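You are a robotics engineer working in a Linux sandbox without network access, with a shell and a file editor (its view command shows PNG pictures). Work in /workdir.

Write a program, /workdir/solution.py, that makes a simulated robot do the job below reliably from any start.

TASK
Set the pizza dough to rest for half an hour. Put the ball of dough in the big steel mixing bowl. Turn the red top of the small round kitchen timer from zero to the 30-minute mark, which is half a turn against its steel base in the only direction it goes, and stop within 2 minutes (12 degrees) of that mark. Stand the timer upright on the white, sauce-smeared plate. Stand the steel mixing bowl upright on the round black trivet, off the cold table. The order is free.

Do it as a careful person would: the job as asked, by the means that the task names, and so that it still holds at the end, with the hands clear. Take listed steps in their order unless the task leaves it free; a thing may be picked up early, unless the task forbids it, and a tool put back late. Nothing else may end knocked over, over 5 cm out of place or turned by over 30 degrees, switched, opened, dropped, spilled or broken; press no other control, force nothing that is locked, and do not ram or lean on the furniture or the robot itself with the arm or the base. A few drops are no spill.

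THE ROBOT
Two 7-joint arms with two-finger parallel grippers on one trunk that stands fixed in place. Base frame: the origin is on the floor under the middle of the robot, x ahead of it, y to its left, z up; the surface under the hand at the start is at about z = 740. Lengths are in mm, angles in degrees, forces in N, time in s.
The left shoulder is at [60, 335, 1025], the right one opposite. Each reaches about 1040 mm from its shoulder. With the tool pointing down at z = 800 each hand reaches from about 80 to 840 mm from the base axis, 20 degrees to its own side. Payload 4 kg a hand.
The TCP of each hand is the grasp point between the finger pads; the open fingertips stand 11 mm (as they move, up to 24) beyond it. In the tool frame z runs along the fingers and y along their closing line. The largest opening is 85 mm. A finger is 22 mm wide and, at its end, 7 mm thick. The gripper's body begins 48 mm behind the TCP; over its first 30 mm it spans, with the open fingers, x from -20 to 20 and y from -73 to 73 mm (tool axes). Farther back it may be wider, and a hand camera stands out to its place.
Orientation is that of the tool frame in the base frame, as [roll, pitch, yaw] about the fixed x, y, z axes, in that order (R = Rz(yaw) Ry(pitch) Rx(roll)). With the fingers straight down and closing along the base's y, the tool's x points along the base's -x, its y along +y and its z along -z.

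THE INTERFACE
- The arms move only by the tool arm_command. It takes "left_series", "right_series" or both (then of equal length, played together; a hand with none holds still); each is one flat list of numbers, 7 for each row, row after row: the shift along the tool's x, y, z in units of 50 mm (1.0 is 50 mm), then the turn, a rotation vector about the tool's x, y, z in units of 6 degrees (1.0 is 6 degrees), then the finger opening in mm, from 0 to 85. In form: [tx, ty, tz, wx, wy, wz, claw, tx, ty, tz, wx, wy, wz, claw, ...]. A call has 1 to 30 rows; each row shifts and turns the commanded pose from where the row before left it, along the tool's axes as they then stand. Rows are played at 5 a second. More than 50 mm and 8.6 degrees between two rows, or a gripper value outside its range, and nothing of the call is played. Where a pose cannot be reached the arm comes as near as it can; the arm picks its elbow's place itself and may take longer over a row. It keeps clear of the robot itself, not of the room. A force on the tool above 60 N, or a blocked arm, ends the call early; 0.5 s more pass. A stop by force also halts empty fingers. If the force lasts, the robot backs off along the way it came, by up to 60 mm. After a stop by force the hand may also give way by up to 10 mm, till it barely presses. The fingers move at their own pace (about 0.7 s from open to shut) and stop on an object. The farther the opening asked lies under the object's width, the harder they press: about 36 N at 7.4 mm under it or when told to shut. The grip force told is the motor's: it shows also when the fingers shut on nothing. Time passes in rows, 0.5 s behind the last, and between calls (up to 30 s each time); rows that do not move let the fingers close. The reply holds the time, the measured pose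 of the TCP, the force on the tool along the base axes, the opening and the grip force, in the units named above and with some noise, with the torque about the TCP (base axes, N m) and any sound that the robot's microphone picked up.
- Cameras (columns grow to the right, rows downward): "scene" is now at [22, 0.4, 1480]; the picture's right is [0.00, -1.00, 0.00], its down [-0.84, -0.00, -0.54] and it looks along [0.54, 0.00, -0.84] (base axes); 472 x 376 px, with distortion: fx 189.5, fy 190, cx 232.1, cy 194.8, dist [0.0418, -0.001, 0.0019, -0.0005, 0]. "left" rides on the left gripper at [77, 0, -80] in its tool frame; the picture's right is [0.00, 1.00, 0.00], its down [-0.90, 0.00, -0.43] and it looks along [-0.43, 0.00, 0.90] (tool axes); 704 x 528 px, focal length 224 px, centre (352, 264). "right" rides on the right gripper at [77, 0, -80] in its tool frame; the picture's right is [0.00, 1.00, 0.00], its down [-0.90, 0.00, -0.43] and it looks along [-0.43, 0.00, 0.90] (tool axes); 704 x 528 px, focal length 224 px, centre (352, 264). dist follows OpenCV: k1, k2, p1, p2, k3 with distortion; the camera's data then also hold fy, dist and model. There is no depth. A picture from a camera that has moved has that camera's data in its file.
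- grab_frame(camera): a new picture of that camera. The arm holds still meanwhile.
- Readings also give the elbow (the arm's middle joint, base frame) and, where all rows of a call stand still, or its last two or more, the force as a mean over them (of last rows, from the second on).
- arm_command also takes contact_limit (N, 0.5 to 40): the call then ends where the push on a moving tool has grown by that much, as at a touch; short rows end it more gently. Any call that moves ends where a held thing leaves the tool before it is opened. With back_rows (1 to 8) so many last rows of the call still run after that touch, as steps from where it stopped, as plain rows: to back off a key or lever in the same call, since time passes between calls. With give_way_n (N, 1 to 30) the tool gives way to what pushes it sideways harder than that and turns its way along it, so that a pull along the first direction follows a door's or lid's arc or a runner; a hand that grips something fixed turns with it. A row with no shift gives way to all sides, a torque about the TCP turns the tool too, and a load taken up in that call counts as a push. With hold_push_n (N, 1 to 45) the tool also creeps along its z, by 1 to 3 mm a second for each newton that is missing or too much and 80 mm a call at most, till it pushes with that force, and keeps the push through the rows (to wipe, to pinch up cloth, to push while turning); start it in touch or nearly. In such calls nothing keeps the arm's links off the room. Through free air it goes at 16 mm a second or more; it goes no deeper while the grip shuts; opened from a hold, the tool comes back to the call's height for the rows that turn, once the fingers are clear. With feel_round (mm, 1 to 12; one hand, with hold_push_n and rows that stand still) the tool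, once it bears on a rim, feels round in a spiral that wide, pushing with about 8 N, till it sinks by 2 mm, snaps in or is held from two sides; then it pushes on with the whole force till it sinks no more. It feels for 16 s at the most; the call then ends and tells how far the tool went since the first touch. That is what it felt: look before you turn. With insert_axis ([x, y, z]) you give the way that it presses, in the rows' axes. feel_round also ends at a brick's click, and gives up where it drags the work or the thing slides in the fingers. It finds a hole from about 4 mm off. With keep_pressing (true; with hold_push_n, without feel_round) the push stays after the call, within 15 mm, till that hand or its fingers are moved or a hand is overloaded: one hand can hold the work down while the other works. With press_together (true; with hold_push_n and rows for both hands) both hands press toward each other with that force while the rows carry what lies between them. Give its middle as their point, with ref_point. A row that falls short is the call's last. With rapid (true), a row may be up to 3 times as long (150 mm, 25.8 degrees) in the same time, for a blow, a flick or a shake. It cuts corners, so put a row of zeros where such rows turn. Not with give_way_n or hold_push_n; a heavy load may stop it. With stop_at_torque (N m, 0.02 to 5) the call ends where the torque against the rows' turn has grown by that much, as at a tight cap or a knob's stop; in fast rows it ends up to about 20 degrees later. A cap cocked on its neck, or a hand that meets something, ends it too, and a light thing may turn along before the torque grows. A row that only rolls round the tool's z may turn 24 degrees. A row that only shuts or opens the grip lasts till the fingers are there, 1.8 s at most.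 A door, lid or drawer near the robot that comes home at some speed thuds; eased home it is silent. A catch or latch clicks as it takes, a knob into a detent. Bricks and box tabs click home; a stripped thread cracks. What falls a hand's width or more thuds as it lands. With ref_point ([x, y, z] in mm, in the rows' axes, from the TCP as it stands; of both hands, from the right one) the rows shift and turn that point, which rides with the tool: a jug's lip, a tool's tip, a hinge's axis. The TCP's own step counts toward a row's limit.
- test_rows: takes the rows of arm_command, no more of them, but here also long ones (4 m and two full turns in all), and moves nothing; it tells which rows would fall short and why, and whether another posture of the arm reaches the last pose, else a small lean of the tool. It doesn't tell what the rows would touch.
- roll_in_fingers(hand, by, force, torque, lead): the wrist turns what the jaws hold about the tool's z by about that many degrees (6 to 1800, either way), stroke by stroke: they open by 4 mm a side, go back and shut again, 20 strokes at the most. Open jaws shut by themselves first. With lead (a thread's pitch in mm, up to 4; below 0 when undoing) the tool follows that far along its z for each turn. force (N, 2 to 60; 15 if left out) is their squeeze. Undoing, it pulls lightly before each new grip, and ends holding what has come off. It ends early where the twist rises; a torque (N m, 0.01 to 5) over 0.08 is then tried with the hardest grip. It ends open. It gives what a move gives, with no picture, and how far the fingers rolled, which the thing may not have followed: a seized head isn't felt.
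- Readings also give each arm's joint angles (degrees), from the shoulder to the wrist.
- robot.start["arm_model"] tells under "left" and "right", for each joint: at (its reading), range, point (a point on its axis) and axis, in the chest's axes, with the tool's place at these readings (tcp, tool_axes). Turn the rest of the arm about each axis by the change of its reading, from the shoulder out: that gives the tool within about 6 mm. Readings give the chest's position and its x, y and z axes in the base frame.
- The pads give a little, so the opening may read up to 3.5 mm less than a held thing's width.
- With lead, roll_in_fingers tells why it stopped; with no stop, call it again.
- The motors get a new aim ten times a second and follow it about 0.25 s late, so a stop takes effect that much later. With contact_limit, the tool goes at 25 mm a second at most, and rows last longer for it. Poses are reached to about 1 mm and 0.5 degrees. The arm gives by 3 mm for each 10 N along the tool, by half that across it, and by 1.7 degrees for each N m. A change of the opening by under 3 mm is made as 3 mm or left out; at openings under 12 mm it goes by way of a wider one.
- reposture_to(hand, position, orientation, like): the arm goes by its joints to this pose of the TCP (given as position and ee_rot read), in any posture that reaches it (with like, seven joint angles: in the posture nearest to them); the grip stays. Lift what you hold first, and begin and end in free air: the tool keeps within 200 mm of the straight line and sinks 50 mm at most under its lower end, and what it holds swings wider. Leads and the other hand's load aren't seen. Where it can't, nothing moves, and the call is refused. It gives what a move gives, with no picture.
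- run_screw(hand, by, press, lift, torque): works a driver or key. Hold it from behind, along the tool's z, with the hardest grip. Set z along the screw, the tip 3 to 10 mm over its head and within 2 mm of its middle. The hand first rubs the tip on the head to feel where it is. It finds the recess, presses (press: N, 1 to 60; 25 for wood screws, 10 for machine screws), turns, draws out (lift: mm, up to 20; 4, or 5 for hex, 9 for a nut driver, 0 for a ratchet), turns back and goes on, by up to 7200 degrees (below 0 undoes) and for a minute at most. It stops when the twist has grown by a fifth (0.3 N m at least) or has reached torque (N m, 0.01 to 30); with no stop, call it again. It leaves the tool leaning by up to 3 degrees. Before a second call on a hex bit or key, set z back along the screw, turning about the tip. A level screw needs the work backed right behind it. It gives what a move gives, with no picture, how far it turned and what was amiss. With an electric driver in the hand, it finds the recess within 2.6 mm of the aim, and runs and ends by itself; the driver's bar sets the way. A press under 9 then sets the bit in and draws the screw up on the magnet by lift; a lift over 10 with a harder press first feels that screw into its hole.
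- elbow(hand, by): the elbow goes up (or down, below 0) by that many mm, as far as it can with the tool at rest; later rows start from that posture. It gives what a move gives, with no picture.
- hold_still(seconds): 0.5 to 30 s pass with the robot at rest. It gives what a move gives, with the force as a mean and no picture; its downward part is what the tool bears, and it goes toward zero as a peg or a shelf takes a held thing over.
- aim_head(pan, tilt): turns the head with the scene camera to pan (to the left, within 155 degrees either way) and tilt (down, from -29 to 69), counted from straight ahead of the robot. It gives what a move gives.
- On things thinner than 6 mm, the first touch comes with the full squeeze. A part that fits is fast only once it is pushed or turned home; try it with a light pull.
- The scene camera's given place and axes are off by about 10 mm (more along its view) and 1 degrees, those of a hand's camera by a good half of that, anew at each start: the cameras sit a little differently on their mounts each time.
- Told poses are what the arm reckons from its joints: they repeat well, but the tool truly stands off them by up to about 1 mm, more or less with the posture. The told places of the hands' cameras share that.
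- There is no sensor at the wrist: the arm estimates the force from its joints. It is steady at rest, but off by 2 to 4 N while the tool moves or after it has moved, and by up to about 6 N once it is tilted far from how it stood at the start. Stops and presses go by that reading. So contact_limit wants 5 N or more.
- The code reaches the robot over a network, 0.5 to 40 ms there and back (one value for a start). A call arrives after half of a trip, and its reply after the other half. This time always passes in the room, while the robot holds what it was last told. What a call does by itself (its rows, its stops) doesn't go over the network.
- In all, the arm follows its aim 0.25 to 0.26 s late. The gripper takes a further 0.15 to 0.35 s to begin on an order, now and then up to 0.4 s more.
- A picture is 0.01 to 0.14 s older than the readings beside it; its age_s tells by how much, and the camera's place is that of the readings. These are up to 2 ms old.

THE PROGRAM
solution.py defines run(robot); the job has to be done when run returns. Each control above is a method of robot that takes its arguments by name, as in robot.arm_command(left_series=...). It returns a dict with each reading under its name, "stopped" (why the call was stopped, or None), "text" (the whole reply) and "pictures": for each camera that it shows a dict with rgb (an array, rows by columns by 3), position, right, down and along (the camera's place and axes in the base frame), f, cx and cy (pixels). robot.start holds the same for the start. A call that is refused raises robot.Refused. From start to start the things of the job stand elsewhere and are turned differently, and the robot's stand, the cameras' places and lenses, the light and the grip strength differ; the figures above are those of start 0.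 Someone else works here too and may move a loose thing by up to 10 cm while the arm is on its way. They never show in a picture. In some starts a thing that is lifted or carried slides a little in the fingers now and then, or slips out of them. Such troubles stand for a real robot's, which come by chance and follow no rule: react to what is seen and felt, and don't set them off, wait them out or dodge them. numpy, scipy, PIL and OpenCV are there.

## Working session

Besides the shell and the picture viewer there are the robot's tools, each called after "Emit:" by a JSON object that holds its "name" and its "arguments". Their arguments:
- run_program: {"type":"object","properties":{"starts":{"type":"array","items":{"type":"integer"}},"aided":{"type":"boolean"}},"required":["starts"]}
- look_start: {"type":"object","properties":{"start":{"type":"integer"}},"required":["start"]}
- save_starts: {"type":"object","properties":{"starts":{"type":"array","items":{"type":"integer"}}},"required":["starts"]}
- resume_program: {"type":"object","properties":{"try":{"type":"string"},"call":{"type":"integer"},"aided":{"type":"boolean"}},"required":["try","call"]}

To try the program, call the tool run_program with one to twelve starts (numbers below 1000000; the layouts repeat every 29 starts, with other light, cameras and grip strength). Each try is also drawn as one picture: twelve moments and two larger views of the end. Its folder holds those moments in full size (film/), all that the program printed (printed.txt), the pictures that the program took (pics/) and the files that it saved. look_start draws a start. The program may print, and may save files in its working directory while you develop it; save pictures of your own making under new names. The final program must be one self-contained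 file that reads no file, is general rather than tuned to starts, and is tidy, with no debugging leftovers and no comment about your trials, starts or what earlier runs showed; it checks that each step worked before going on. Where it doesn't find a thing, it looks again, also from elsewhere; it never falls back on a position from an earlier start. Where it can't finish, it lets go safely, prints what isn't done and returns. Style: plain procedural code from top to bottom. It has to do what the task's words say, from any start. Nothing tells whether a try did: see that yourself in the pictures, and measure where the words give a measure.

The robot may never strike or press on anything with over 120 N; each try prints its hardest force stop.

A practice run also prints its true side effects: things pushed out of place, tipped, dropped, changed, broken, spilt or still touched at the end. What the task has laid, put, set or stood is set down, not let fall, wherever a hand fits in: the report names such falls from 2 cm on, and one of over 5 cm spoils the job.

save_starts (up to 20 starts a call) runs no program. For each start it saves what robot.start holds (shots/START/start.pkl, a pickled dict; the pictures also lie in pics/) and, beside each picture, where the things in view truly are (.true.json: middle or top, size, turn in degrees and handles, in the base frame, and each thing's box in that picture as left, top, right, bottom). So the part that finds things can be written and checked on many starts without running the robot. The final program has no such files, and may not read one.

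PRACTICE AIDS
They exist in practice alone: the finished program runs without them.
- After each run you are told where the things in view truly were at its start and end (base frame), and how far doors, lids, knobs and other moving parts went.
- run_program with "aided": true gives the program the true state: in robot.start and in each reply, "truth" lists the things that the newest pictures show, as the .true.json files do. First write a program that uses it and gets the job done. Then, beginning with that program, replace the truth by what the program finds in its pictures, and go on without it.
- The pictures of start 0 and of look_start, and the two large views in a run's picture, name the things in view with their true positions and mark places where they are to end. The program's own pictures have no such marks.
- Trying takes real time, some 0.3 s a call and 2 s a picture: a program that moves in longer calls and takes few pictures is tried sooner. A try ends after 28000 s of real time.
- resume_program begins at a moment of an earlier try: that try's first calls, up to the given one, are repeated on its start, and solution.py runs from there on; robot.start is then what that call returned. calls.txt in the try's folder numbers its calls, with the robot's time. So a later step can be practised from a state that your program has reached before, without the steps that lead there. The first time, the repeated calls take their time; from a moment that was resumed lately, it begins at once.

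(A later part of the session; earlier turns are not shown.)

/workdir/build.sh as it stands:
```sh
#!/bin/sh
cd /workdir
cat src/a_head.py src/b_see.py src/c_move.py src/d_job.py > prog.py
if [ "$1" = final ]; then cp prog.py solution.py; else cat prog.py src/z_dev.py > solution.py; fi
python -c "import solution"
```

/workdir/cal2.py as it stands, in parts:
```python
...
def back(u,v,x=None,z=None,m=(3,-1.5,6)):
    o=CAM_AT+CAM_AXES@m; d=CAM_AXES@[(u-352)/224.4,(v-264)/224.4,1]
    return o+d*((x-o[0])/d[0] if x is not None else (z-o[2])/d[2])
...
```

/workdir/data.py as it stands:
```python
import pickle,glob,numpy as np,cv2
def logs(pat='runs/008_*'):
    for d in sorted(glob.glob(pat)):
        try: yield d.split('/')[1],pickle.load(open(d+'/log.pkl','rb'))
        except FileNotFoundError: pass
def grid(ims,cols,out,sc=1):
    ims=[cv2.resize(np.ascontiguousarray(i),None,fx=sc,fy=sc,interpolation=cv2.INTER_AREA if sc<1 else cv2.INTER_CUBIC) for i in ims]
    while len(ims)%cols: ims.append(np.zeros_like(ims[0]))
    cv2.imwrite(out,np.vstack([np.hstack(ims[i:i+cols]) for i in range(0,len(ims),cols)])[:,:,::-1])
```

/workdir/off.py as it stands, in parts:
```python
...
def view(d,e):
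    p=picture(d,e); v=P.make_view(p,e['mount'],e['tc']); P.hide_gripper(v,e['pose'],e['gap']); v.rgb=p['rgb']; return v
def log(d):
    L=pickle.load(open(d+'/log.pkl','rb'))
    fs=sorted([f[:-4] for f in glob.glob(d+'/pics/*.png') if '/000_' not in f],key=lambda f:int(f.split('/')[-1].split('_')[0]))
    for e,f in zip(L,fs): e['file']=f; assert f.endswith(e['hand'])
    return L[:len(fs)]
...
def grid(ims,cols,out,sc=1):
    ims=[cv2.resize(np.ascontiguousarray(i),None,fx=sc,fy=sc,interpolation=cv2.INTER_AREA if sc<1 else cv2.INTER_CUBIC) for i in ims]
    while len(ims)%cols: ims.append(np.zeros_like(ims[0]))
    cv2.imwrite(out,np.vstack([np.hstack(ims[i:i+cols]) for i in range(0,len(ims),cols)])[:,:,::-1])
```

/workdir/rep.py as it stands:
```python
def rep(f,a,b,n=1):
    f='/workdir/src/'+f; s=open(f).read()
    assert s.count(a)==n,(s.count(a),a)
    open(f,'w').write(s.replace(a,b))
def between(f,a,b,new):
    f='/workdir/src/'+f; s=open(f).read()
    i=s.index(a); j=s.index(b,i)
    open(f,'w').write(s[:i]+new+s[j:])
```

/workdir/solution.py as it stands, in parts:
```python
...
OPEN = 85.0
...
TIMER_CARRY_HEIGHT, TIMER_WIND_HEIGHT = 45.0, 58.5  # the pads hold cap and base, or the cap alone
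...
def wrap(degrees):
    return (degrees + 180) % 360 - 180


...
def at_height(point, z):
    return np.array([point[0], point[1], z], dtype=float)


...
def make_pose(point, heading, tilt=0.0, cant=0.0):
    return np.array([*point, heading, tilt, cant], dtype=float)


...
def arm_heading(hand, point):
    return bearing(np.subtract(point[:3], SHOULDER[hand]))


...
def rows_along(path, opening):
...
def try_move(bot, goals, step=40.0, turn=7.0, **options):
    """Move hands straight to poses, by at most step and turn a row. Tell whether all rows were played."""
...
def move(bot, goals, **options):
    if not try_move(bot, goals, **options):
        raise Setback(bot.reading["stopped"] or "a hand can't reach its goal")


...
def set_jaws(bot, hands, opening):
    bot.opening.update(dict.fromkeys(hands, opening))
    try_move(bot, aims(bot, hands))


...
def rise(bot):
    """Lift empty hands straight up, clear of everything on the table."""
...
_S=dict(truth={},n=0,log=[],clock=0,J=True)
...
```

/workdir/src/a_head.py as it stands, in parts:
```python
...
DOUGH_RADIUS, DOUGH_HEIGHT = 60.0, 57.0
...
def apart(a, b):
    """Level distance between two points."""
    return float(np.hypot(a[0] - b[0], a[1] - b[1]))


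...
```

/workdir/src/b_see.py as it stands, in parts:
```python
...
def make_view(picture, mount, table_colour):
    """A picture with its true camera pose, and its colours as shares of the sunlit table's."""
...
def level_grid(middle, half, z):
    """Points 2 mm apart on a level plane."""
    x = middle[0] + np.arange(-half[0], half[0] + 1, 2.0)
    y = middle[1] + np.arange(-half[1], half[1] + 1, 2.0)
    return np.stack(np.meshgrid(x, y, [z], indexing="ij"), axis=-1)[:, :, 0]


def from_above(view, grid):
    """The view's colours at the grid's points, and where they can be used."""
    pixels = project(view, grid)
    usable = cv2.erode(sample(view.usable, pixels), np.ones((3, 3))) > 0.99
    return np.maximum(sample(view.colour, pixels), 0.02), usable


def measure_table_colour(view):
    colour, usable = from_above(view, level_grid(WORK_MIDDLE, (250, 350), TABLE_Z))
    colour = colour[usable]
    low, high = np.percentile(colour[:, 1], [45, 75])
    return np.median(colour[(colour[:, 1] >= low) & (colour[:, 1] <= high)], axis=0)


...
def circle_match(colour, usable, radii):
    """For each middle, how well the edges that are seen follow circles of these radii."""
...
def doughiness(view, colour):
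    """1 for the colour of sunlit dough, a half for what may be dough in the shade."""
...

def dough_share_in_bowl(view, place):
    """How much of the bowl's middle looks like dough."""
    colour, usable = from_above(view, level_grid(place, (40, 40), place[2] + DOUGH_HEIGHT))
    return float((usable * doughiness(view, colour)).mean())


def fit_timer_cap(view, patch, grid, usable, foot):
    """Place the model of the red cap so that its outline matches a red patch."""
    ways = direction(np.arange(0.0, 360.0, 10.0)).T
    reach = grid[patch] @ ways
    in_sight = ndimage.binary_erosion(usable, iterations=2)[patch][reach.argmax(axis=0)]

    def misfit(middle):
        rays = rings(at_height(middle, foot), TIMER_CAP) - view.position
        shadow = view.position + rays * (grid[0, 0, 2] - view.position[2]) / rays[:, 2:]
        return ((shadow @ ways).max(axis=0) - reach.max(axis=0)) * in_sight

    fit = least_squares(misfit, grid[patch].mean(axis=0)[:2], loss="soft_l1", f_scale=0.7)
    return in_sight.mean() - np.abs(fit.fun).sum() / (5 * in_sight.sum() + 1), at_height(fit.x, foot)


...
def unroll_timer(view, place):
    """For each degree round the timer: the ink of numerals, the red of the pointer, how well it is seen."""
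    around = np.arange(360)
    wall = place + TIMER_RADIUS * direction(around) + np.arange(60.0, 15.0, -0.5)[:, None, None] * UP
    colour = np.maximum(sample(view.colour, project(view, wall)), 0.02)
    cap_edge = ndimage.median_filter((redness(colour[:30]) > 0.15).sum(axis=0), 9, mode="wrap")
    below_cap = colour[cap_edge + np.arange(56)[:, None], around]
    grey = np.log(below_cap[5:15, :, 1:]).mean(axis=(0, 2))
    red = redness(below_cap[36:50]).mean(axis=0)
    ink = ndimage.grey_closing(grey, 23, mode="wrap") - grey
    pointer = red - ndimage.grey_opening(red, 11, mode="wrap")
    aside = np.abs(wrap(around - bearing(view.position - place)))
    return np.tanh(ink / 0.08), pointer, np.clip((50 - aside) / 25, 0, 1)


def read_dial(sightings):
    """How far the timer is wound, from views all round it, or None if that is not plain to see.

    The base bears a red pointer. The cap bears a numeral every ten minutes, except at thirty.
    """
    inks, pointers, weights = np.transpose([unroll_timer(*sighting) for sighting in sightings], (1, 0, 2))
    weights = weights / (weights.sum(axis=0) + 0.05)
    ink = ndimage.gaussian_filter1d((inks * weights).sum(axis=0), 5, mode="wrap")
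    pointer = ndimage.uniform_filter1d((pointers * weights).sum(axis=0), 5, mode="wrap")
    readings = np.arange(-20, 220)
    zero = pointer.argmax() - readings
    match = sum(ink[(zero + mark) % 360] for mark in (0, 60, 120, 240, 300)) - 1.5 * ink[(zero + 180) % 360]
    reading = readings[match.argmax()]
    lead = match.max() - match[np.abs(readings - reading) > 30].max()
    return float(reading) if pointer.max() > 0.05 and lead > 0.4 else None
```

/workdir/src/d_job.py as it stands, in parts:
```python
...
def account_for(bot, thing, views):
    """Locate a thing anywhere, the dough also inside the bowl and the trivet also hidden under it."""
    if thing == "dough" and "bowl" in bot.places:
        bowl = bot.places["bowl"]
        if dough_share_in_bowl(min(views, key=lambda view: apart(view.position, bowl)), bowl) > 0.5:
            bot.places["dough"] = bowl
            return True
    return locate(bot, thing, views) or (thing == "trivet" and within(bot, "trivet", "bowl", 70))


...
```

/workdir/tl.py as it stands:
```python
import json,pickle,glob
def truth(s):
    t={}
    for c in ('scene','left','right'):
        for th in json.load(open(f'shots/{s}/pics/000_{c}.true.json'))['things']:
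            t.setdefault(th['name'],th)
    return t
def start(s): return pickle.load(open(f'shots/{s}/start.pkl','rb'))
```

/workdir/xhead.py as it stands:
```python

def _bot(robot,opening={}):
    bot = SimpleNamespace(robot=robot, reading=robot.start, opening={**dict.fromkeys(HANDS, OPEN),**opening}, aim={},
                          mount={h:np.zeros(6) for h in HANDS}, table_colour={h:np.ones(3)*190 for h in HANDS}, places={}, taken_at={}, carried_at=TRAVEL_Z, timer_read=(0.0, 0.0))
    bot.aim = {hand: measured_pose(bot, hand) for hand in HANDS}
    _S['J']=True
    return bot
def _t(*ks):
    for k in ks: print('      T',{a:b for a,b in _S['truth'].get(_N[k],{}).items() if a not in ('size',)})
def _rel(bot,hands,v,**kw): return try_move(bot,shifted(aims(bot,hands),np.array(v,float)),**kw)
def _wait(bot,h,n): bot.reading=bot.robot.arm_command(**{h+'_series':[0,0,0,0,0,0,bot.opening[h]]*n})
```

```bash
cd /workdir && for s in 1 19 24 28 18 12; do grep -E "set_jaws<turn_cap|t[0-9.]+ turn_cap" runs/014_start$s/printed.txt | sed -n 3,5p | sed -E 's/J\[[^]]*\]//' | cut -c1-170; done; python - <<'EOF'
import data,numpy as np
np.set_printoptions(precision=0,suppress=True,linewidth=200)
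N={'bowl':'steel mixing bowl','plate':'side plate','trivet':'trivet','dough':'dough ball','timer':'kitchen timer'}
import tl
for s in range(29):
    t=tl.truth(s); c={k:np.array(t[v]['centre'][:2]) for k,v in N.items() if v in t}
    print(s,*[f"{k} {v}" for k,v in c.items()],'pl-tr',round(np.linalg.norm(c['plate']-c['trivet'])),'pl-bo',round(np.linalg.norm(c['plate']-c['bowl'])), 'ti-bo',round(np.linalg.norm(c['timer']-c['bowl'])) if 'timer' in c else '')
EOF
```

```text
#115 t150.1 set_jaws<turn_cap<set_timer R [ 560.4 -338.9  806.1] F[-0.3 -0.3  1.7] gap 61.2/42.6  T[560.0, -339.0, 763.0]/0
#116 t151.6 turn_cap<set_timer R [ 560.7 -339.3  805.9] F[-8.7  0.9 32.7] gap 61.2/42.5  T[561.0, -339.0, 763.0]/0
#117 t156.9 turn_cap<set_timer R [ 562.9 -338.3  804.9] F[-2.1  1.2 32.9] gap 61.2/42.6  T[563.0, -339.0, 763.0]/0
#69 t106.2 set_jaws<turn_cap<set_timer R [ 580.5 -303.9  805.3] F[0.8 0.5 0.3] gap 61.7/27.4  T[580.0, -302.0, 763.0]/0
#70 t107.7 turn_cap<set_timer R [ 580.8 -303.8  805. ] F[-5.9 -0.6 21.2] gap 61.7/27.8  T[580.0, -302.0, 763.0]/0
#71 t112.9 turn_cap<set_timer R [ 585.8 -300.6  803.1] F[ 2.7  4.3 19.5] gap 61.7/27.2  T[586.0, -302.0, 763.0]/0
#163 t220.0 set_jaws<turn_cap<set_timer R [ 467.8 -267.5  804.9] F[0.9 0.  1.2] gap 62.0/23.3  T[468.0, -268.0, 763.0]/0
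#164 t221.5 turn_cap<set_timer R [ 467.9 -267.5  804.7] F[-2.6 -0.8 15.5] gap 62.0/24.4  T[468.0, -268.0, 763.0]/0
#165 t226.8 turn_cap<set_timer R [ 469.7 -267.8  803.6] F[ 2.2 -1.2 14.9] gap 62.0/23.8  T[470.0, -267.0, 763.0]/0
#69 t106.7 set_jaws<turn_cap<set_timer R [ 534.7 -195.1  804.7] F[0.3 1.  0. ] gap 62.0/34.5  T[535.0, -196.0, 763.0]/0
#70 t108.2 turn_cap<set_timer R [ 535.1 -194.9  804.4] F[-7.1 -1.7 25. ] gap 62.0/34.6  T[535.0, -196.0, 763.0]/0
#71 t113.5 turn_cap<set_timer R [ 537.3 -195.6  803.6] F[-2.6 -2.8 23. ] gap 62.0/34.8  T[537.0, -194.0, 763.0]/0
#71 t110.0 set_jaws<turn_cap<set_timer R [ 577.4 -296.7  804.6] F[ 0.2 -0.1  0.4] gap 62.1/26.8  T[577.0, -295.0, 763.0]/0
#72 t111.5 turn_cap<set_timer R [ 577.8 -296.5  804.3] F[-5.7 -1.2 19. ] gap 62.1/28.3  T[578.0, -295.0, 763.0]/0
#73 t116.8 turn_cap<set_timer R [ 583.8 -296.4  802.6] F[ 3.  -0.6 18. ] gap 62.1/27.8  T[584.0, -299.0, 763.0]/0
#67 t114.8 set_jaws<turn_cap<set_timer L [622.4  24.  805.8] F[-0.1 -2.   0.6] gap 61.2/37.7  T[623.0, 24.0, 763.0]/0
#68 t116.4 turn_cap<set_timer L [623.9  23.4 805.5] F[-8.4  3.  26.7] gap 61.2/37.5  T[624.0, 24.0, 763.0]/0
#69 t121.7 turn_cap<set_timer L [626.4  22.3 803.9] F[-2.8  2.5 27.5] gap 61.2/37.5  T[627.0, 23.0, 763.0]/0
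0 bowl [690. 276.] plate [ 513. -408.] trivet [ 828. -212.] dough [820. -50.] timer [460.  31.] pl-tr 371 pl-bo 707 ti-bo 336
1 bowl [681. 279.] plate [ 561. -339.] trivet [ 842. -161.] dough [820.   0.] timer [607. -45.] pl-tr 333 pl-bo 630 ti-bo 332
2 bowl [715. 293.] plate [ 507. -257.] trivet [ 800. -180.] dough [820.   0.] timer [511.  20.] pl-tr 303 pl-bo 588 ti-bo 341
3 bowl [735. 273.] plate [ 554. -289.] trivet [ 850. -180.] dough [870.   0.] timer [575. -33.] pl-tr 315 pl-bo 590 ti-bo 345
4 bowl [745. 279.] plate [ 539. -248.] trivet [ 848. -210.] dough [820. -50.] timer [655. -14.] pl-tr 311 pl-bo 566 ti-bo 307
5 bowl [719. 242.] plate [ 440. -364.] trivet [ 750. -230.] dough [770. -50.] timer [594. -18.] pl-tr 338 pl-bo 667 ti-bo 288
6 bowl [729. 226.] plate [ 566. -295.] trivet [ 850. -230.] dough [870. -50.] timer [591. -40.] pl-tr 291 pl-bo 546 ti-bo 300
7 bowl [768. 270.] plate [ 497. -208.] trivet [ 789. -174.] dough [820.   0.] timer [463. 103.] pl-tr 294 pl-bo 549 ti-bo 348
8 bowl [666. 198.] plate [ 450. -245.] trivet [ 750. -230.] dough [770. -50.] timer [592. -42.] pl-tr 300 pl-bo 493 ti-bo 251
9 bowl [748. 209.] plate [ 508. -254.] trivet [ 800. -230.] dough [820. -50.] timer [521.  29.] pl-tr 293 pl-bo 522 ti-bo 290
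10 bowl [742. 232.] plate [ 512. -293.] trivet [ 800. -180.] dough [820.   0.] timer [532. -33.] pl-tr 309 pl-bo 573 ti-bo 338
11 bowl [742. 231.] plate [ 509. -249.] trivet [ 800. -180.] dough [820.   0.] timer [518.  49.] pl-tr 299 pl-bo 534 ti-bo 289
12 bowl [764. 311.] plate [620.  25.] trivet [ 850. -130.] dough [870.  50.] timer [513. 212.] pl-tr 277 pl-bo 320 ti-bo 270
13 bowl [765. 276.] plate [ 539. -246.] trivet [ 826. -158.] dough [820.   0.] timer [670. -20.] pl-tr 300 pl-bo 569 ti-bo 311
14 bowl [699. 273.] plate [ 499. -247.] trivet [ 800. -130.] dough [820.  50.] timer [665.  28.] pl-tr 323 pl-bo 557 ti-bo 247
15 bowl [695. 302.] plate [ 531. -211.] trivet [ 857. -107.] dough [820.  50.] timer [584.  74.] pl-tr 342 pl-bo 539 ti-bo 254
16 bowl [737. 281.] plate [ 531. -330.] trivet [ 800. -180.] dough [820.   0.] timer [ 597. -128.] pl-tr 308 pl-bo 645 ti-bo 432
17 bowl [680. 275.] plate [ 446. -265.] trivet [ 774. -165.] dough [770.   0.] timer [482.   6.] pl-tr 343 pl-bo 589 ti-bo 334
18 bowl [754. 211.] plate [ 578. -296.] trivet [ 850. -180.] dough [870.   0.] timer [700.  11.] pl-tr 296 pl-bo 537 ti-bo 207
19 bowl [772. 242.] plate [ 580. -299.] trivet [ 850. -230.] dough [870. -50.] timer [658. -27.] pl-tr 279 pl-bo 574 ti-bo 292
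20 bowl [711. 273.] plate [ 546. -390.] trivet [ 800. -230.] dough [820. -50.] timer [543.   3.] pl-tr 300 pl-bo 683 ti-bo 318
21 bowl [635. 284.] plate [ 497. -338.] trivet [ 750. -230.] dough [770. -50.] timer [578.  13.] pl-tr 275 pl-bo 637 ti-bo 277
22 bowl [715. 251.] plate [ 513. -356.] trivet [ 800. -180.] dough [820.   0.] timer [514.  60.] pl-tr 337 pl-bo 640 ti-bo 277
23 bowl [689. 234.] plate [ 478. -303.] trivet [ 750. -180.] dough [770.   0.] timer [430.  25.] pl-tr 299 pl-bo 577 ti-bo 333
24 bowl [747. 199.] plate [ 470. -268.] trivet [ 750. -180.] dough [770.   0.] timer [510. 113.] pl-tr 294 pl-bo 543 ti-bo 252
25 bowl [675. 331.] plate [ 504. -224.] trivet [ 800. -180.] dough [820.   0.] timer [622.  34.] pl-tr 299 pl-bo 581 ti-bo 302
26 bowl [793. 287.] plate [ 580. -232.] trivet [ 808. -222.] dough [870. -50.] timer [566.  47.] pl-tr 228 pl-bo 561 ti-bo 330
27 bowl [679. 272.] plate [ 474. -361.] trivet [ 750. -180.] dough [770.   0.] timer [416.  45.] pl-tr 330 pl-bo 665 ti-bo 347
28 bowl [802. 338.] plate [ 535. -195.] trivet [ 817. -162.] dough [820.   0.] timer [518. -24.] pl-tr 284 pl-bo 596 ti-bo 460
```

```bash
cd /workdir && python - <<'EOF'
import off,numpy as np,prog as P,cv2,glob
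ims=[]
for d in sorted(glob.glob('runs/014*')):
    L=[e for e in off.log(d) if e['who']=='survey' and abs(e['pose'][0]-480)<5 and abs(abs(e['pose'][1])-260)<5]
    pairs=list(zip(L[::2],L[1::2]))
    def inb(e): 
        t=e['truth']; return np.hypot(*(np.array(t['dough ball']['centre'])-t['steel mixing bowl']['centre'])[:2])<60
    k=next(i for i,p in enumerate(pairs) if inb(p[1]))
    for p in (pairs[0],pairs[k],pairs[-1]):
        b=p[1]['truth']['steel mixing bowl']; pl=np.array([*b['centre'][:2],b['foot_top_z'][0]])
        v=min([off.view(d,e) for e in p],key=lambda v:P.apart(v.position,pl))
        c,u=P.from_above(v,P.level_grid(pl,(130,130),pl[2]+45))
        im=np.clip(c/v.white*255,0,255).astype(np.uint8); dg=(P.doughiness(v,c)*u*255).astype(np.uint8)
        ims.append(np.hstack([im,np.dstack([dg]*3)])[::-1])
off.grid(ims,3,'/tmp/a.png',1.7)
EOF
```

```text
(no output)
```

View /tmp/a.png

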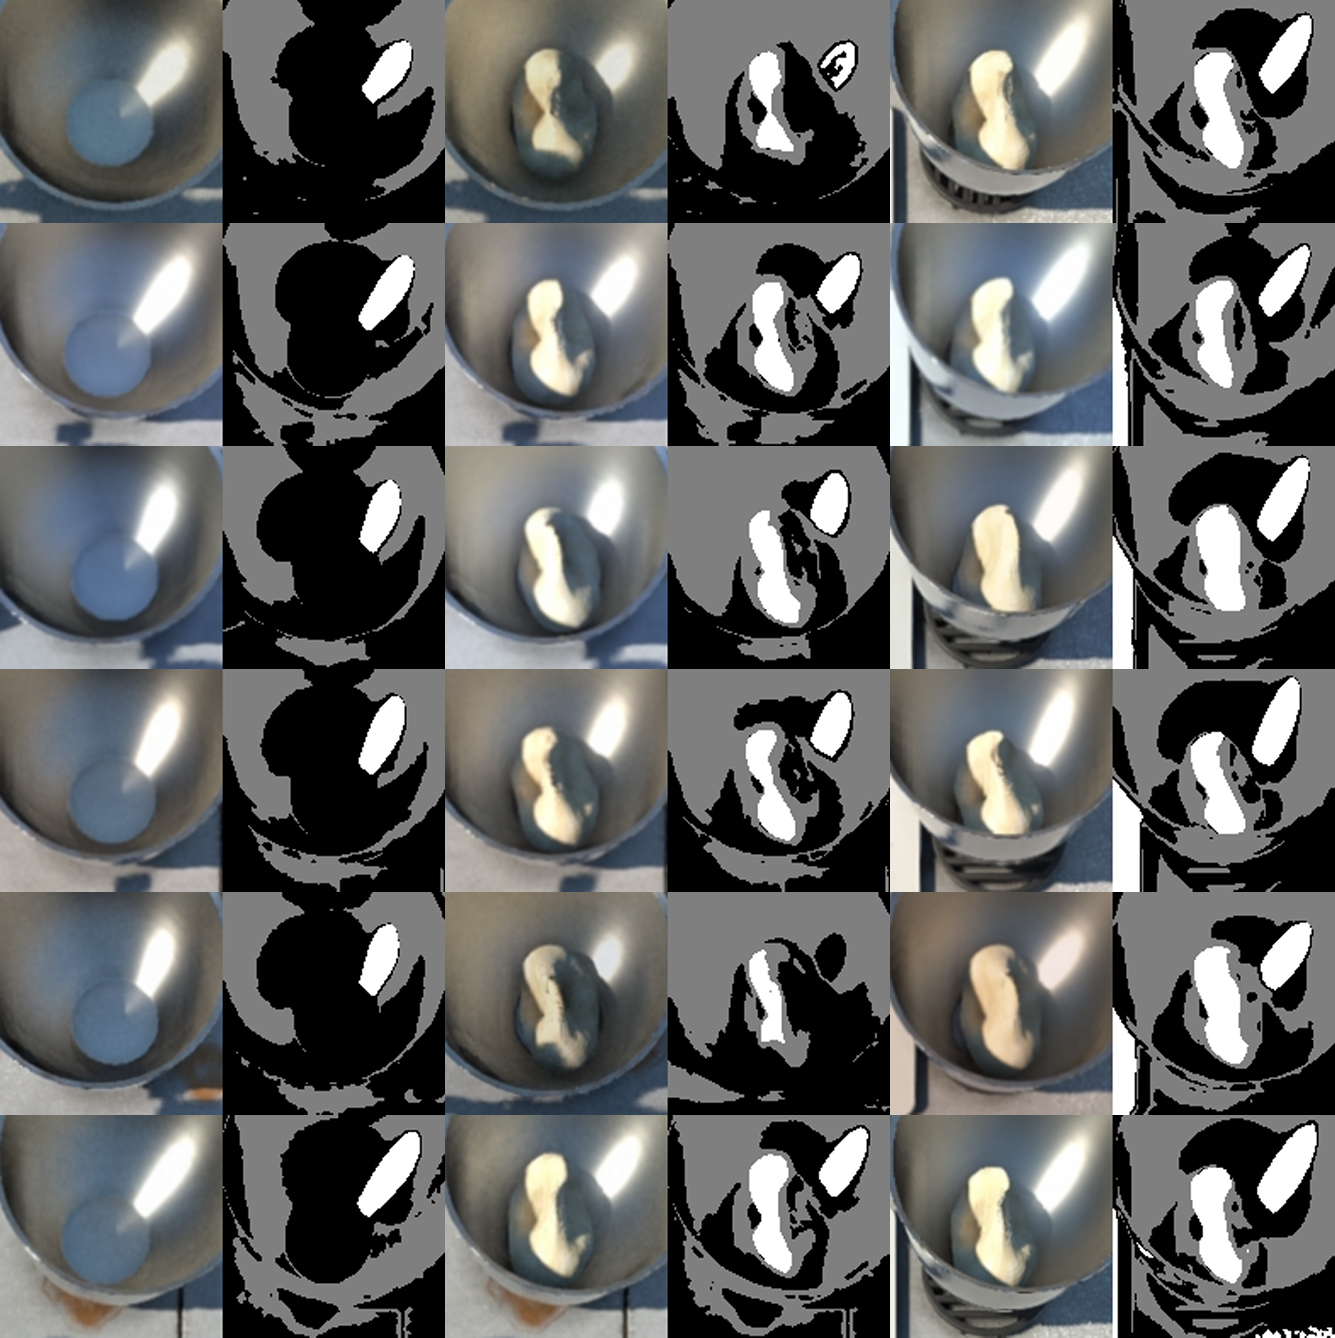

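```bash
cd /workdir && cat > d5.py <<'EOF'
import off,numpy as np,prog as P,cv2,glob,sys
np.set_printoptions(precision=2,suppress=True,linewidth=220)
for d in sorted(glob.glob(sys.argv[1])):
    L=[e for e in off.log(d) if e['who'].startswith('survey')]
    pairs=list(zip(L[::2],L[1::2])); seen=set()
    for p in pairs:
        t=p[1]['truth']; b=t['steel mixing bowl']; pl=np.array([*b['centre'][:2],b['foot_top_z'][0]])
        inb=np.hypot(*(np.array(t['dough ball']['centre'])-b['centre'])[:2])<60
        key=(inb,round(p[0]['pose'][0]/10),round(pl[1]/50))
        if key in seen: continue
        seen.add(key)
        v=min([off.view(d,e) for e in p],key=lambda v:P.apart(v.position,pl))
        g=P.level_grid(pl,(30,30),pl[2]+25); c,u=P.from_above(v,g)
        cream=np.log(c[...,0]/c[...,2]); br=np.log(c[...,1])
        g=P.level_grid(pl,(70,70),pl[2]+3); m=P.circle_match(*P.from_above(v,g),(54,56))[30:41,30:41].max()
        print(d[9:],key,'cream',np.percentile(cream,[25,50,80]),'bright',np.percentile(br,[15,50,85]),'spread',round(np.ptp(np.percentile(br,[15,85])),2),'floor',round(m,2),'u',u.mean().round(1),'off',round(P.apart(v.position,pl)))
EOF
python d5.py 'runs/014*' | sed 's/np.//g'
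```

```text
start1 (False_, 48, 6) cream [-0.47 -0.46 -0.39] bright [-0.47 -0.44 -0.36] spread 0.11 floor 0.54 u 1.0 off 175
start1 (True_, 48, 6) cream [-0.2   0.13  0.26] bright [-0.95 -0.47  0.16] spread 1.12 floor 0.39 u 1.0 off 174
start1 (True_, 40, 6) cream [0.08 0.18 0.27] bright [-0.71  0.06  0.21] spread 0.92 floor 0.51 u 1.0 off 238
start1 (True_, 59, 6) cream [-0.28 -0.25 -0.22] bright [-1.29 -1.   -0.75] spread 0.54 floor 0.36 u 1.0 off 122
start1 (True_, 47, 6) cream [-0.24 -0.2   0.13] bright [-1.09 -0.79  0.05] spread 1.13 floor 0.39 u 1.0 off 199
start1 (True_, 48, -3) cream [0.09 0.16 0.25] bright [-0.59  0.15  0.25] spread 0.85 floor 0.3 u 1.0 off 353
start12 (False_, 48, 6) cream [-0.39 -0.36 -0.27] bright [-0.55 -0.5  -0.39] spread 0.15 floor 0.56 u 1.0 off 258
start12 (True_, 48, 6) cream [-0.07  0.11  0.23] bright [-0.77 -0.09  0.21] spread 0.98 floor 0.41 u 1.0 off 257
start12 (True_, 48, -3) cream [0.11 0.16 0.24] bright [-0.66  0.03  0.12] spread 0.78 floor 0.29 u 1.0 off 368
start18 (False_, 48, 4) cream [-0.47 -0.45 -0.37] bright [-0.56 -0.52 -0.39] spread 0.17 floor 0.54 u 1.0 off 252
start18 (True_, 48, 4) cream [-0.16  0.09  0.19] bright [-0.82  0.03  0.29] spread 1.11 floor 0.38 u 1.0 off 253
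start18 (True_, 40, 4) cream [0. 0. 0.] bright [-3.91 -3.91 -3.91] spread 0.0 floor 0.5 u 0.0 off 281
start18 (True_, 48, -4) cream [0.17 0.21 0.28] bright [-0.54  0.23  0.3 ] spread 0.84 floor 0.2 u 1.0 off 367
start19 (False_, 48, 5) cream [-0.42 -0.39 -0.31] bright [-0.55 -0.5  -0.39] spread 0.16 floor 0.54 u 1.0 off 264
start19 (True_, 48, 5) cream [-0.21  0.1   0.21] bright [-0.79 -0.33  0.31] spread 1.09 floor 0.36 u 1.0 off 265
start19 (True_, 40, 5) cream [0. 0. 0.] bright [-3.91 -3.91 -3.91] spread 0.0 floor 0.34 u 0.0 off 314
start19 (True_, 59, 5) cream [-0.22  0.19  0.27] bright [-0.88 -0.58  0.2 ] spread 1.08 floor 0.43 u 1.0 off 165
start19 (True_, 47, 5) cream [-0.25 -0.2   0.12] bright [-1.   -0.75  0.13] spread 1.13 floor 0.38 u 1.0 off 297
start19 (True_, 48, -5) cream [0.07 0.15 0.23] bright [-0.64  0.19  0.35] spread 0.99 floor 0.15 u 1.0 off 367
start24 (False_, 48, 4) cream [-0.44 -0.42 -0.36] bright [-0.55 -0.51 -0.41] spread 0.14 floor 0.58 u 1.0 off 251
start24 (True_, 48, 4) cream [-0.14  0.19  0.27] bright [-1.11 -0.38  0.12] spread 1.24 floor 0.33 u 1.0 off 211
start24 (True_, 40, 4) cream [0.   0.   0.22] bright [-3.91 -0.96  0.11] spread 4.02 floor 0.5 u 0.5 off 247
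start24 (True_, 59, 4) cream [-0.21 -0.04  0.25] bright [-1.04 -0.89  0.1 ] spread 1.14 floor 0.33 u 1.0 off 100
start24 (True_, 47, 4) cream [-0.2  -0.14  0.18] bright [-1.19 -0.82  0.18] spread 1.37 floor 0.43 u 1.0 off 258
start24 (True_, 48, -4) cream [0.19 0.23 0.3 ] bright [-0.54  0.27  0.35] spread 0.9 floor 0.34 u 1.0 off 260
start28 (False_, 48, 7) cream [-0.38 -0.35 -0.27] bright [-0.56 -0.53 -0.47] spread 0.08 floor 0.45 u 1.0 off 306
start28 (True_, 48, 7) cream [0.09 0.18 0.24] bright [-0.71  0.06  0.3 ] spread 1.01 floor 0.35 u 1.0 off 304
start28 (True_, 48, -3) cream [0.1  0.18 0.26] bright [-0.55  0.23  0.44] spread 0.99 floor 0.34 u 1.0 off 340
```

```bash
cd /workdir && cat > d6.py <<'EOF'
import tl,numpy as np,prog as P,off
np.set_printoptions(precision=2,suppress=True,linewidth=220)
R=[];ims=[]
for s in range(40):
    st=tl.start(s); b=tl.truth(s)['steel mixing bowl']; pl=np.array([*b['centre'][:2],740.])
    pic=st['pictures']['left']; tc=P.measure_table_colour(P.make_view(pic,np.zeros(6),np.ones(3))); v=P.make_view(pic,np.zeros(6),tc)
    g=P.level_grid(pl,(30,30),pl[2]+25); c,u=P.from_above(v,g)
    cream=np.log(c[...,0]/c[...,2]); br=np.log(c[...,1])
    if u.mean()>.9: R.append([s,np.percentile(cream,50),np.percentile(cream,80),np.ptp(np.percentile(br,[15,85]))])
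R=np.array(R); print(R.T)
EOF
python d6.py
```

```text
[[ 0.    1.    2.    3.    4.    5.    6.    7.    8.    9.   10.   11.   12.   13.   14.   15.   16.   17.   18.   19.   20.   21.   22.   23.   24.   25.   26.   27.   28.   29.   30.   31.   32.   33.   34.   35.
  36.   37.   38.   39.  ]
 [-0.34 -0.35 -0.32 -0.28 -0.18 -0.21 -0.33 -0.3  -0.31 -0.35 -0.23 -0.27 -0.37 -0.13 -0.29 -0.26 -0.26 -0.35 -0.35 -0.11 -0.28 -0.32 -0.37 -0.34 -0.3  -0.25 -0.08 -0.31 -0.07 -0.32 -0.35 -0.28 -0.16 -0.28 -0.38 -0.3
  -0.28 -0.36 -0.29 -0.26]
 [-0.25 -0.24 -0.21 -0.18 -0.1  -0.08 -0.16 -0.23 -0.17 -0.25 -0.16 -0.14 -0.25 -0.06 -0.17 -0.17 -0.14 -0.25 -0.22 -0.04 -0.17 -0.21 -0.24 -0.24 -0.21 -0.19 -0.02 -0.23  0.   -0.25 -0.28 -0.1  -0.06 -0.16 -0.33 -0.19
  -0.15 -0.27 -0.2  -0.16]
 [ 0.18  0.17  0.22  0.23  0.25  0.39  0.34  0.16  0.31  0.22  0.25  0.28  0.28  0.25  0.26  0.22  0.3   0.18  0.27  0.31  0.22  0.2   0.25  0.17  0.21  0.11  0.34  0.16  0.33  0.12  0.13  0.41  0.29  0.29  0.1   0.3
   0.31  0.17  0.21  0.26]]
```

```bash
cd /workdir && cat > x2.py <<'EOF'
def _run(robot):
    bot=_bot(robot); _S['J']=False; hand='right'
    bot.robot.grab_frame(camera=hand)
    def st(): return _S['truth']['dial']['now'],_S['truth']['kitchen timer']['yaw']
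    for ratio,turn in ((0.5,10),(0.75,3),(1.0,10),(1.3,10),(1.7,10)):
        c=_S['truth']['kitchen timer']['centre']; over=np.array([c[0],c[1],746+TIMER_WIND_HEIGHT])
        heading=arm_heading(hand,over)+30
        move(bot,{hand:make_pose(at_height(over,bot.aim[hand][2]),heading)},turn=7.); move(bot,{hand:make_pose(over,heading)},step=25.)
        set_jaws(bot,[hand],0.0); push=ratio*bot.reading[hand+'_grasp_force']; a=st()
        bot.reading=bot.robot.arm_command(**{hand+'_series':rows_along([bot.aim[hand]]*6,0.0)},hold_push_n=push)
        try_move(bot,{hand:make_pose(over,heading-60)},turn=turn,hold_push_n=push); b=st()
        print('RESULT',ratio,turn,round(push,1),'dial',round(b[0]-a[0],1),'base',wrap(b[1]-a[1]),bot.reading['right_position'],bot.reading['right_ft_force'],bot.reading['right_wrist_torque'])
        set_jaws(bot,[hand],OPEN); rise(bot)
EOF
./build.sh && cat xhead.py x2.py >> solution.py
```

```text
(no output)
```

Emit:
{"name": "resume_program", "arguments": {"try": "014_start18", "call": 70, "aided": true}}

```text
start 18: the program crashed; ended at 170 s after 37 calls; force stops 0; side effects: timer/top is still touched; picture: runs/015_start18/film.png
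truly, at the start (base frame, mm): dough ball middle [870.0, 0.0, 765.0]; steel mixing bowl middle [754.0, 211.0, 802.0], turned 178.0 degrees; dial middle [700.0, 11.0, 788.0], turned to 0.0 degrees (shut 0.0, open 355.0); kitchen timer middle [700.0, 11.0, 757.0], turned 161.0 degrees; side plate middle [578.0, -296.0, 750.0], turned -177.0 degrees; trivet middle [850.0, -180.0, 749.0], turned -90.0 degrees
truly, at the end (base frame, mm): dough ball middle [745.0, 214.0, 776.0]; steel mixing bowl middle [754.0, 211.0, 802.0], turned 178.0 degrees; dial middle [598.0, -293.0, 794.0], turned to 146.8 degrees (shut 0.0, open 355.0); kitchen timer middle [598.0, -293.0, 763.0], turned 15.0 degrees; side plate middle [578.0, -296.0, 750.0], turned -177.0 degrees; trivet middle [850.0, -180.0, 749.0], turned -90.0 degrees; kitchen scale tare button middle [754.0, -425.0, 759.0], slid to -0.0 (shut 0.0, open 2.0); kitchen scale middle [840.0, -370.0, 749.0], turned -90.0 degrees
truly, parts that move: dial turns from 0 (shut) to 355 (open) degrees: 0 at the start, 0 to 148.5 on the way, 146.8 at the end; kitchen scale tare button slides from 0 (shut) to 2 (open) mm: -0 at the start, -0 to -0 on the way, -0 at the end
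                                                                                                                                                                                                                                                                                                                                                                                                                                                                                                                                                                                                                                                                                                                                                                                                                                                                                                                                                                                                                                                                                                                                                                                                                                                                                                                                                                                                                                                                                                                                                                                                                        
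Traceback (most recent call last):
  File "solution.py", line 1019, in run
    try: _run(_Proxy(robot))
         ~~~~^^^^^^^^^^^^^^^
  File "solution.py", line 1042, in _run
    bot.reading=bot.robot.arm_command(**{hand+'_series':rows_along([bot.aim[hand]]*6,0.0)},hold_push_n=push)
                ~~~~~~~~~~~~~~~~~~~~~^^^^^^^^^^^^^^^^^^^^^^^^^^^^^^^^^^^^^^^^^^^^^^^^^^^^^^^^^^^^^^^^^^^^^^^
  File "solution.py", line 988, in _call
    r=getattr(s._r,name)(**kw); _S['n']+=1; _note(r)
Refused: 47.6 is not a number from 1 to 45
```

```bash
cd /workdir && grep RESULT runs/015*/printed.txt
```

```text
RESULT 0.5 10 13.9 dial 42.2 base -17.0 [581.2, -295.8, 804.3] [1.6, -0.8, 14.1] [-0.53, 0.11, 0.09]
RESULT 0.75 3 21.2 dial 54.5 base -4.0 [583.9, -294.8, 803.9] [-3.3, -0.9, 20.6] [0.07, 0.0, 0.21]
RESULT 1.0 10 27.2 dial 53.9 base -4.0 [587.0, -293.9, 800.3] [-4.5, -0.2, 25.8] [-0.12, 0.03, 0.18]
RESULT 1.3 10 35.5 dial 0.2 base -59.0 [597.7, -295.3, 796.9] [1.1, -2.1, 34.9] [-0.32, 0.16, 0.33]
```

```bash
cd /workdir && python - <<'EOF'
from rep import *
between('b_see.py','def dough_share_in_bowl','def fit_timer_cap','''def bowl_holds_dough(view, place):
    """Whether something cream-coloured and lumpy covers the bowl's floor, which otherwise mirrors the sky."""
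    colour, usable = from_above(view, level_grid(place, (30, 30), place[2] + DOUGH_HEIGHT / 2))
    cream = np.percentile(np.log(colour[..., 0] / colour[..., 2]), 80)
    lumpy = np.ptp(np.percentile(np.log(colour[..., 1]), [15, 85]))
    return usable.mean() > 0.95 and 2 * cream + lumpy > 0.55


''')
rep('b_see.py','''    grey = np.log(below_cap[5:15, :, 1:]).mean(axis=(0, 2))
''','''    grey = np.log(below_cap[5:15, :, 1:]).mean(axis=2)
''')
rep('b_see.py','''    ink = ndimage.grey_closing(grey, 23, mode="wrap") - grey
''','''    ink = (ndimage.grey_closing(grey, (1, 11), mode="wrap") - grey).mean(axis=0)
''')
rep('b_see.py','''def read_dial(sightings):
    """How far the timer is wound, from views all round it, or None if that is not plain to see.

    The base bears a red pointer. The cap bears a numeral every ten minutes, except at thirty.
    """''','''def read_dial(sightings, least, most):
    """How far the timer is wound between two bounds, from views all round it; None if it is not plain to see.

    The base bears a red pointer. The cap bears a numeral every ten minutes, except at thirty.
    Doubt is settled toward the higher reading, since the cap can't be turned back.
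    """''')
between('b_see.py','    readings = np.arange(-20, 220)','    return float(reading)','''    readings = np.arange(int(least) - 30, int(most) + 31)
    zero = pointer.argmax() - readings
    numerals = sum(ink[(zero + mark) % 360] for mark in (0, 60, 120, 240, 300))
    match = numerals - 1.5 * ink[(zero + 180) % 360] + readings / 400
    reading = readings[match.argmax()]
    lead = match.max() - match[np.abs(readings - reading) > 20].max()
''')
rep('d_job.py','dough_share_in_bowl(min(views, key=lambda view: apart(view.position, bowl)), bowl) > 0.5:','bowl_holds_dough(min(views, key=lambda view: apart(view.position, bowl)), bowl):')
rep('z_dev.py','dough_share_in_bowl','bowl_holds_dough')
EOF
./build.sh; cat > d7.py <<'EOF'
import pickle,numpy as np,prog as P,sys,inspect
src=inspect.getsource(P.read_dial).replace('return float(reading) if pointer.max() > 0.05 and lead > 0.4 else None','return int(reading),round(float(lead),2),round(float(pointer.max()),2)')
exec(src,P.__dict__)
for s in pickle.load(open(sys.argv[1],'rb')):
    for v,_ in s['sg']: v.colour=v.colour.astype(np.float32)
    if s['dial']<300: print(s['d'][9:],s['dial'],P.read_dial(s['sg'][:6],0,188),end=' | ')
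EOF
python d7.py /tmp/scans14.pkl; echo; for s in 19 28; do grep -A40 -m1 "travel<close_in<put_bowl" runs/014_start$s/printed.txt | sed -E 's/J\[[^]]*\]//g; s/<put_bowl_on_trivet//' | cut -c1-230 | head -24; done
```

```text
start1 0.1 (0, 0.51, 0.24) | start1 179.2 (180, 1.78, 0.23) | start1 181.6 (182, 1.79, 0.24) | start1 182.8 (183, 1.62, 0.25) | start12 0.0 (0, 0.85, 0.1) | start12 180.2 (181, 1.57, 0.08) | start12 181.4 (183, 1.46, 0.08) | start18 0.0 (0, 0.95, 0.12) | start18 161.3 (163, 1.73, 0.12) | start18 173.2 (176, 1.54, 0.13) | start18 169.9 (171, 1.29, 0.13) | start19 0.0 (0, 0.88, 0.12) | start19 168.6 (170, 1.54, 0.09) | start19 178.5 (179, 1.51, 0.1) | start19 180.9 (181, 1.34, 0.09) | start19 181.1 (181, 1.1, 0.09) | start24 0.2 (-2, 0.61, 0.19) | start24 165.1 (164, 1.29, 0.19) | start24 181.4 (182, 1.22, 0.21) | start28 0.0 (-1, 0.81, 0.26) | start28 177.8 (178, 1.52, 0.24) | start28 180.8 (179, 1.75, 0.22) | start28 183.7 (183, 1.55, 0.23) | 
#196 t251.7 travel<close_in L [725.1 376.5 929.7] F[-3.1  4.1  1.5] gap 60.4/0.1  R [723.5 108.3 930.7] F[0.3 2.1 0.2] gap 60.4/0.0  T[772.0, 242.0, 802.0]/0
     bowl #197l 0.63 [772. 244. 740.] err [0. 2.] 
     bowl #198r 0.58 [772. 240. 740.] err [ 0. -2.] 
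#199 t255.0 close_in L [723.6 378.6 884.9] F[-1.4  5.5 -0.7] gap 60.4/0.0  R [722.5 109.7 884.7] F[ 2.   3.1 -0.6] gap 60.4/0.0  T[772.0, 242.0, 802.0]/0
     bowl #200l 0.56 [771. 245. 740.] err [-1.  3.] 
     bowl #201r 0.58 [771. 239. 740.] err [-1. -3.] 
#202 t259.0 close_in L [771.4 359.4 852.8] F[-3.3  4.7  0.7] gap 60.4/0.1  R [771.3 117.9 852.6] F[ 0.5  0.9 -0.2] gap 60.4/0.0  T[772.0, 242.0, 802.0]/0
#203 t260.5 set_jaws<take_hold L [771.3 363.1 852.8] F[-3.2  7.  -1.2] gap 21.4/26.7  R [770.1 114.6 853. ] F[-1.1 -1.3  1. ] gap 20.1/27.8  T[771.0, 240.0, 804.0]/2
#204 t262.0 lift L [772.3 365.4 892.1] F[ 0.9  8.1 -9.4] gap 19.1/28.3  R [769.  115.5 888.8] F[-2.8 -2.4 -5.1] gap 19.5/27.9  T[773.0, 242.0, 841.0]/4
#205 t265.9 put_bowl_on_trivet L [822.1  77.  890. ] F[ 1.6  9.6 -6.3] gap 18.5/27.9  R [ 820.4 -173.3  889.5] F[-3.   0.1 -4.1] gap 18.8/28.0  T[826.0, -47.0, 840.0]/5
     trivet #206r 0.65 [ 852. -230.  740.] err [2. 0.] 
#207 t266.9 put_bowl_on_trivet L [827.1  42.4 891.6] F[-1.8 12.3 -5.1] gap 18.5/27.7  R [ 825.8 -207.5  888.4] F[-0.3 -1.3 -4.2] gap 17.5/27.8  T[835.0, -82.0, 842.0]/7
     trivet #208r 0.67 [ 852. -230.  740.] err [2. 0.] 
#209 t269.4 put_bowl_on_trivet L [ 850.5 -104.6  891.7] F[-2.6  9.6 -5.3] gap 18.2/27.9  R [ 851.7 -354.7  892.6] F[ 1.3 -1.5 -4. ] gap 18.2/27.3  T[860.0, -230.0, 844.0]/8
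#210 t271.6 lower L [ 849.2 -104.3  874. ] F[ 0.4  4.8 -1.3] gap 17.5/27.6  R [ 852.4 -354.3  874.9] F[-1.3  1.6 -0.3] gap 17.5/27.7  T[860.0, -230.0, 826.0]/8 stopped in row 8 (right hand): the force on the tool changed by as muc
#211 t273.1 lower L [ 850.1 -105.2  874.6] F[0.9 1.2 0.2] gap 18.5/27.5  R [ 852.3 -355.   873.6] F[0.4 3.  0.8] gap 18.2/28.3  T[860.0, -230.0, 826.0]/7 stopped in row 5 (left hand): the force on the tool changed by as much as wa
     lower -> 4.100000000000023 
#212 t274.9 set_jaws<release L [ 849.9 -105.6  874.2] F[-2.9  5.3 -1. ] gap 59.7/0.0  R [ 852.5 -355.5  873. ] F[ 1.1  2.1 -0.8] gap 60.1/0.0  T[871.0, -232.0, 820.0]/0
#213 t276.0 rise<release L [ 849.  -103.2  929.2] F[-1.2  6.1  0.2] gap 59.7/0.0  R [ 851.6 -356.6  928.6] F[ 0.5  1.6 -1.1] gap 59.7/0.1  T[871.0, -232.0, 820.0]/0
#214 t279.3 survey L [ 480.2  258.4 1080.6] F[ 0.   1.8 -0.3] gap 85.1/0.1  R [ 480.9 -259.  1080.5] F[ 1.2  0.9 -0.1] gap 85.1/0.1 
     bowl #215l 0.37 [ 881. -251.  740.] err [ 10. -19.] 
     bowl #215l 0.34 [ 865. -229.  758.] err [-6.  3.] LOW
     bowl #216r 0.45 [ 883. -231.  740.] err [12.  1.] 
     bowl #216r 0.56 [ 867. -233.  758.] err [-4. -1.] 
#155 t213.1 travel<close_in L [767.8 470.9 929.9] F[ 2.3 -1.5 -2.4] gap 60.1/0.0  R [767.8 203.5 930.9] F[0.8 0.7 1.6] gap 60.3/0.1  T[802.0, 338.0, 802.0]/0
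     bowl #156l 0.57 [808. 338. 740.] err [6. 0.] 
     bowl #157r 0.59 [802. 336. 740.] err [ 0. -2.] 
#158 t216.6 close_in L [752.3 470.3 884.1] F[ 3.2 -1.5 -2.4] gap 60.1/0.1  R [752.3 202.2 883.5] F[0.  2.1 1. ] gap 60.3/0.1  T[802.0, 338.0, 802.0]/0
     bowl #159l 0.54 [803. 341. 740.] err [1. 3.] 
     bowl #160r 0.57 [801. 337. 740.] err [-1. -1.] 
#161 t219.6 close_in L [800.3 458.5 852.2] F[ 2.  -0.7 -0.7] gap 60.1/0.0  R [799.6 216.4 852.1] F[0.  1.4 0.6] gap 60.3/0.0  T[802.0, 338.0, 802.0]/0
#162 t221.3 set_jaws<take_hold L [799.4 462.4 853.3] F[1.  1.8 0.2] gap 20.9/34.9  R [799.1 212.8 852.5] F[-0.1 -1.1  3.1] gap 22.0/33.7  T[802.0, 337.0, 804.0]/2
#163 t223.2 draw L [726.3 461.3 855.2] F[2.9 0.7 1.5] gap 20.9/35.0  R [726.5 211.4 853. ] F[ 4.3 -1.1  2.9] gap 20.0/34.2  T[730.0, 337.0, 805.0]/3
#164 t224.8 lift L [724.  462.  892.2] F[ 2.   1.1 -5.5] gap 21.1/35.7  R [724.6 211.1 884.7] F[ 2.  -2.1 -4. ] gap 18.3/34.9  T[728.0, 338.0, 838.0]/4
#165 t228.9 put_bowl_on_trivet L [812.5 155.2 890.9] F[ 3.   6.  -5.2] gap 21.1/35.2  R [811.  -96.4 888.2] F[ 0.3 -3.7 -2.3] gap 18.3/35.2  T[815.0, 31.0, 838.0]/4
     trivet #166r 0.66 [ 818. -162.  740.] err [1. 0.] 
#167 t230.1 put_bowl_on_trivet L [813.5 115.7 890.9] F[ 3.   3.6 -3.8] gap 21.1/35.1  R [ 812.2 -136.2  888.5] F[ 0.7 -3.5 -5.2] gap 18.3/35.0  T[816.0, -9.0, 839.0]/4
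     trivet #168r 0.65 [ 818. -162.  740.] err [1. 0.] 
#169 t232.4 put_bowl_on_trivet L [819.5 -34.2 889.6] F[ 4.1  4.7 -5.8] gap 20.4/34.5  R [ 818.  -286.   889.4] F[-0.1 -3.2 -4.3] gap 18.3/34.9  T[825.0, -158.0, 839.0]/5
#170 t234.6 lower L [819.3 -34.3 874.5] F[ 3.3 -0.1  0.3] gap 20.0/35.3  R [ 818.7 -285.8  874.1] F[3.6 0.9 1.5] gap 18.1/34.5  T[825.0, -158.0, 824.0]/4 stopped in row 8 (left hand): the force on the tool changed by as much as wa
#171 t235.9 lower L [819.2 -34.5 874.5] F[ 3.4 -0.9 -0.3] gap 20.4/34.5  R [ 818.6 -286.   873.9] F[1.3 1.2 5.3] gap 18.1/34.9  T[824.0, -158.0, 824.0]/4 stopped in row 4 (right hand): the force on the tool changed by as much as w
     lower -> 4.199999999999989 
#172 t237.8 set_jaws<release L [819.  -34.8 873.9] F[ 2.  -1.8 -1.9] gap 59.6/0.0  R [ 818.7 -286.5  873.6] F[1.8 1.8 1.9] gap 60.1/0.0  T[831.0, -159.0, 820.0]/0
#173 t238.9 rise<release L [818.8 -32.8 929.4] F[ 2.7 -1.1 -1.2] gap 59.6/0.0  R [ 819.3 -287.3  930.1] F[1.2 0.6 2.7] gap 60.1/0.2  T[831.0, -159.0, 820.0]/0
#174 t243.0 survey L [ 479.5  259.6 1079.3] F[ 0.   0.8 -1. ] gap 85.3/0.2  R [ 479.8 -260.  1079.5] F[1.2 0.6 1. ] gap 85.3/0.0 
     bowl #175l 0.33 [ 845. -189.  740.] err [ 14. -30.] LOW
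     bowl #175l 0.47 [ 837. -167.  758.] err [ 6. -8.] 
     bowl #176r 0.42 [ 841. -147.  740.] err [10. 12.] 
```

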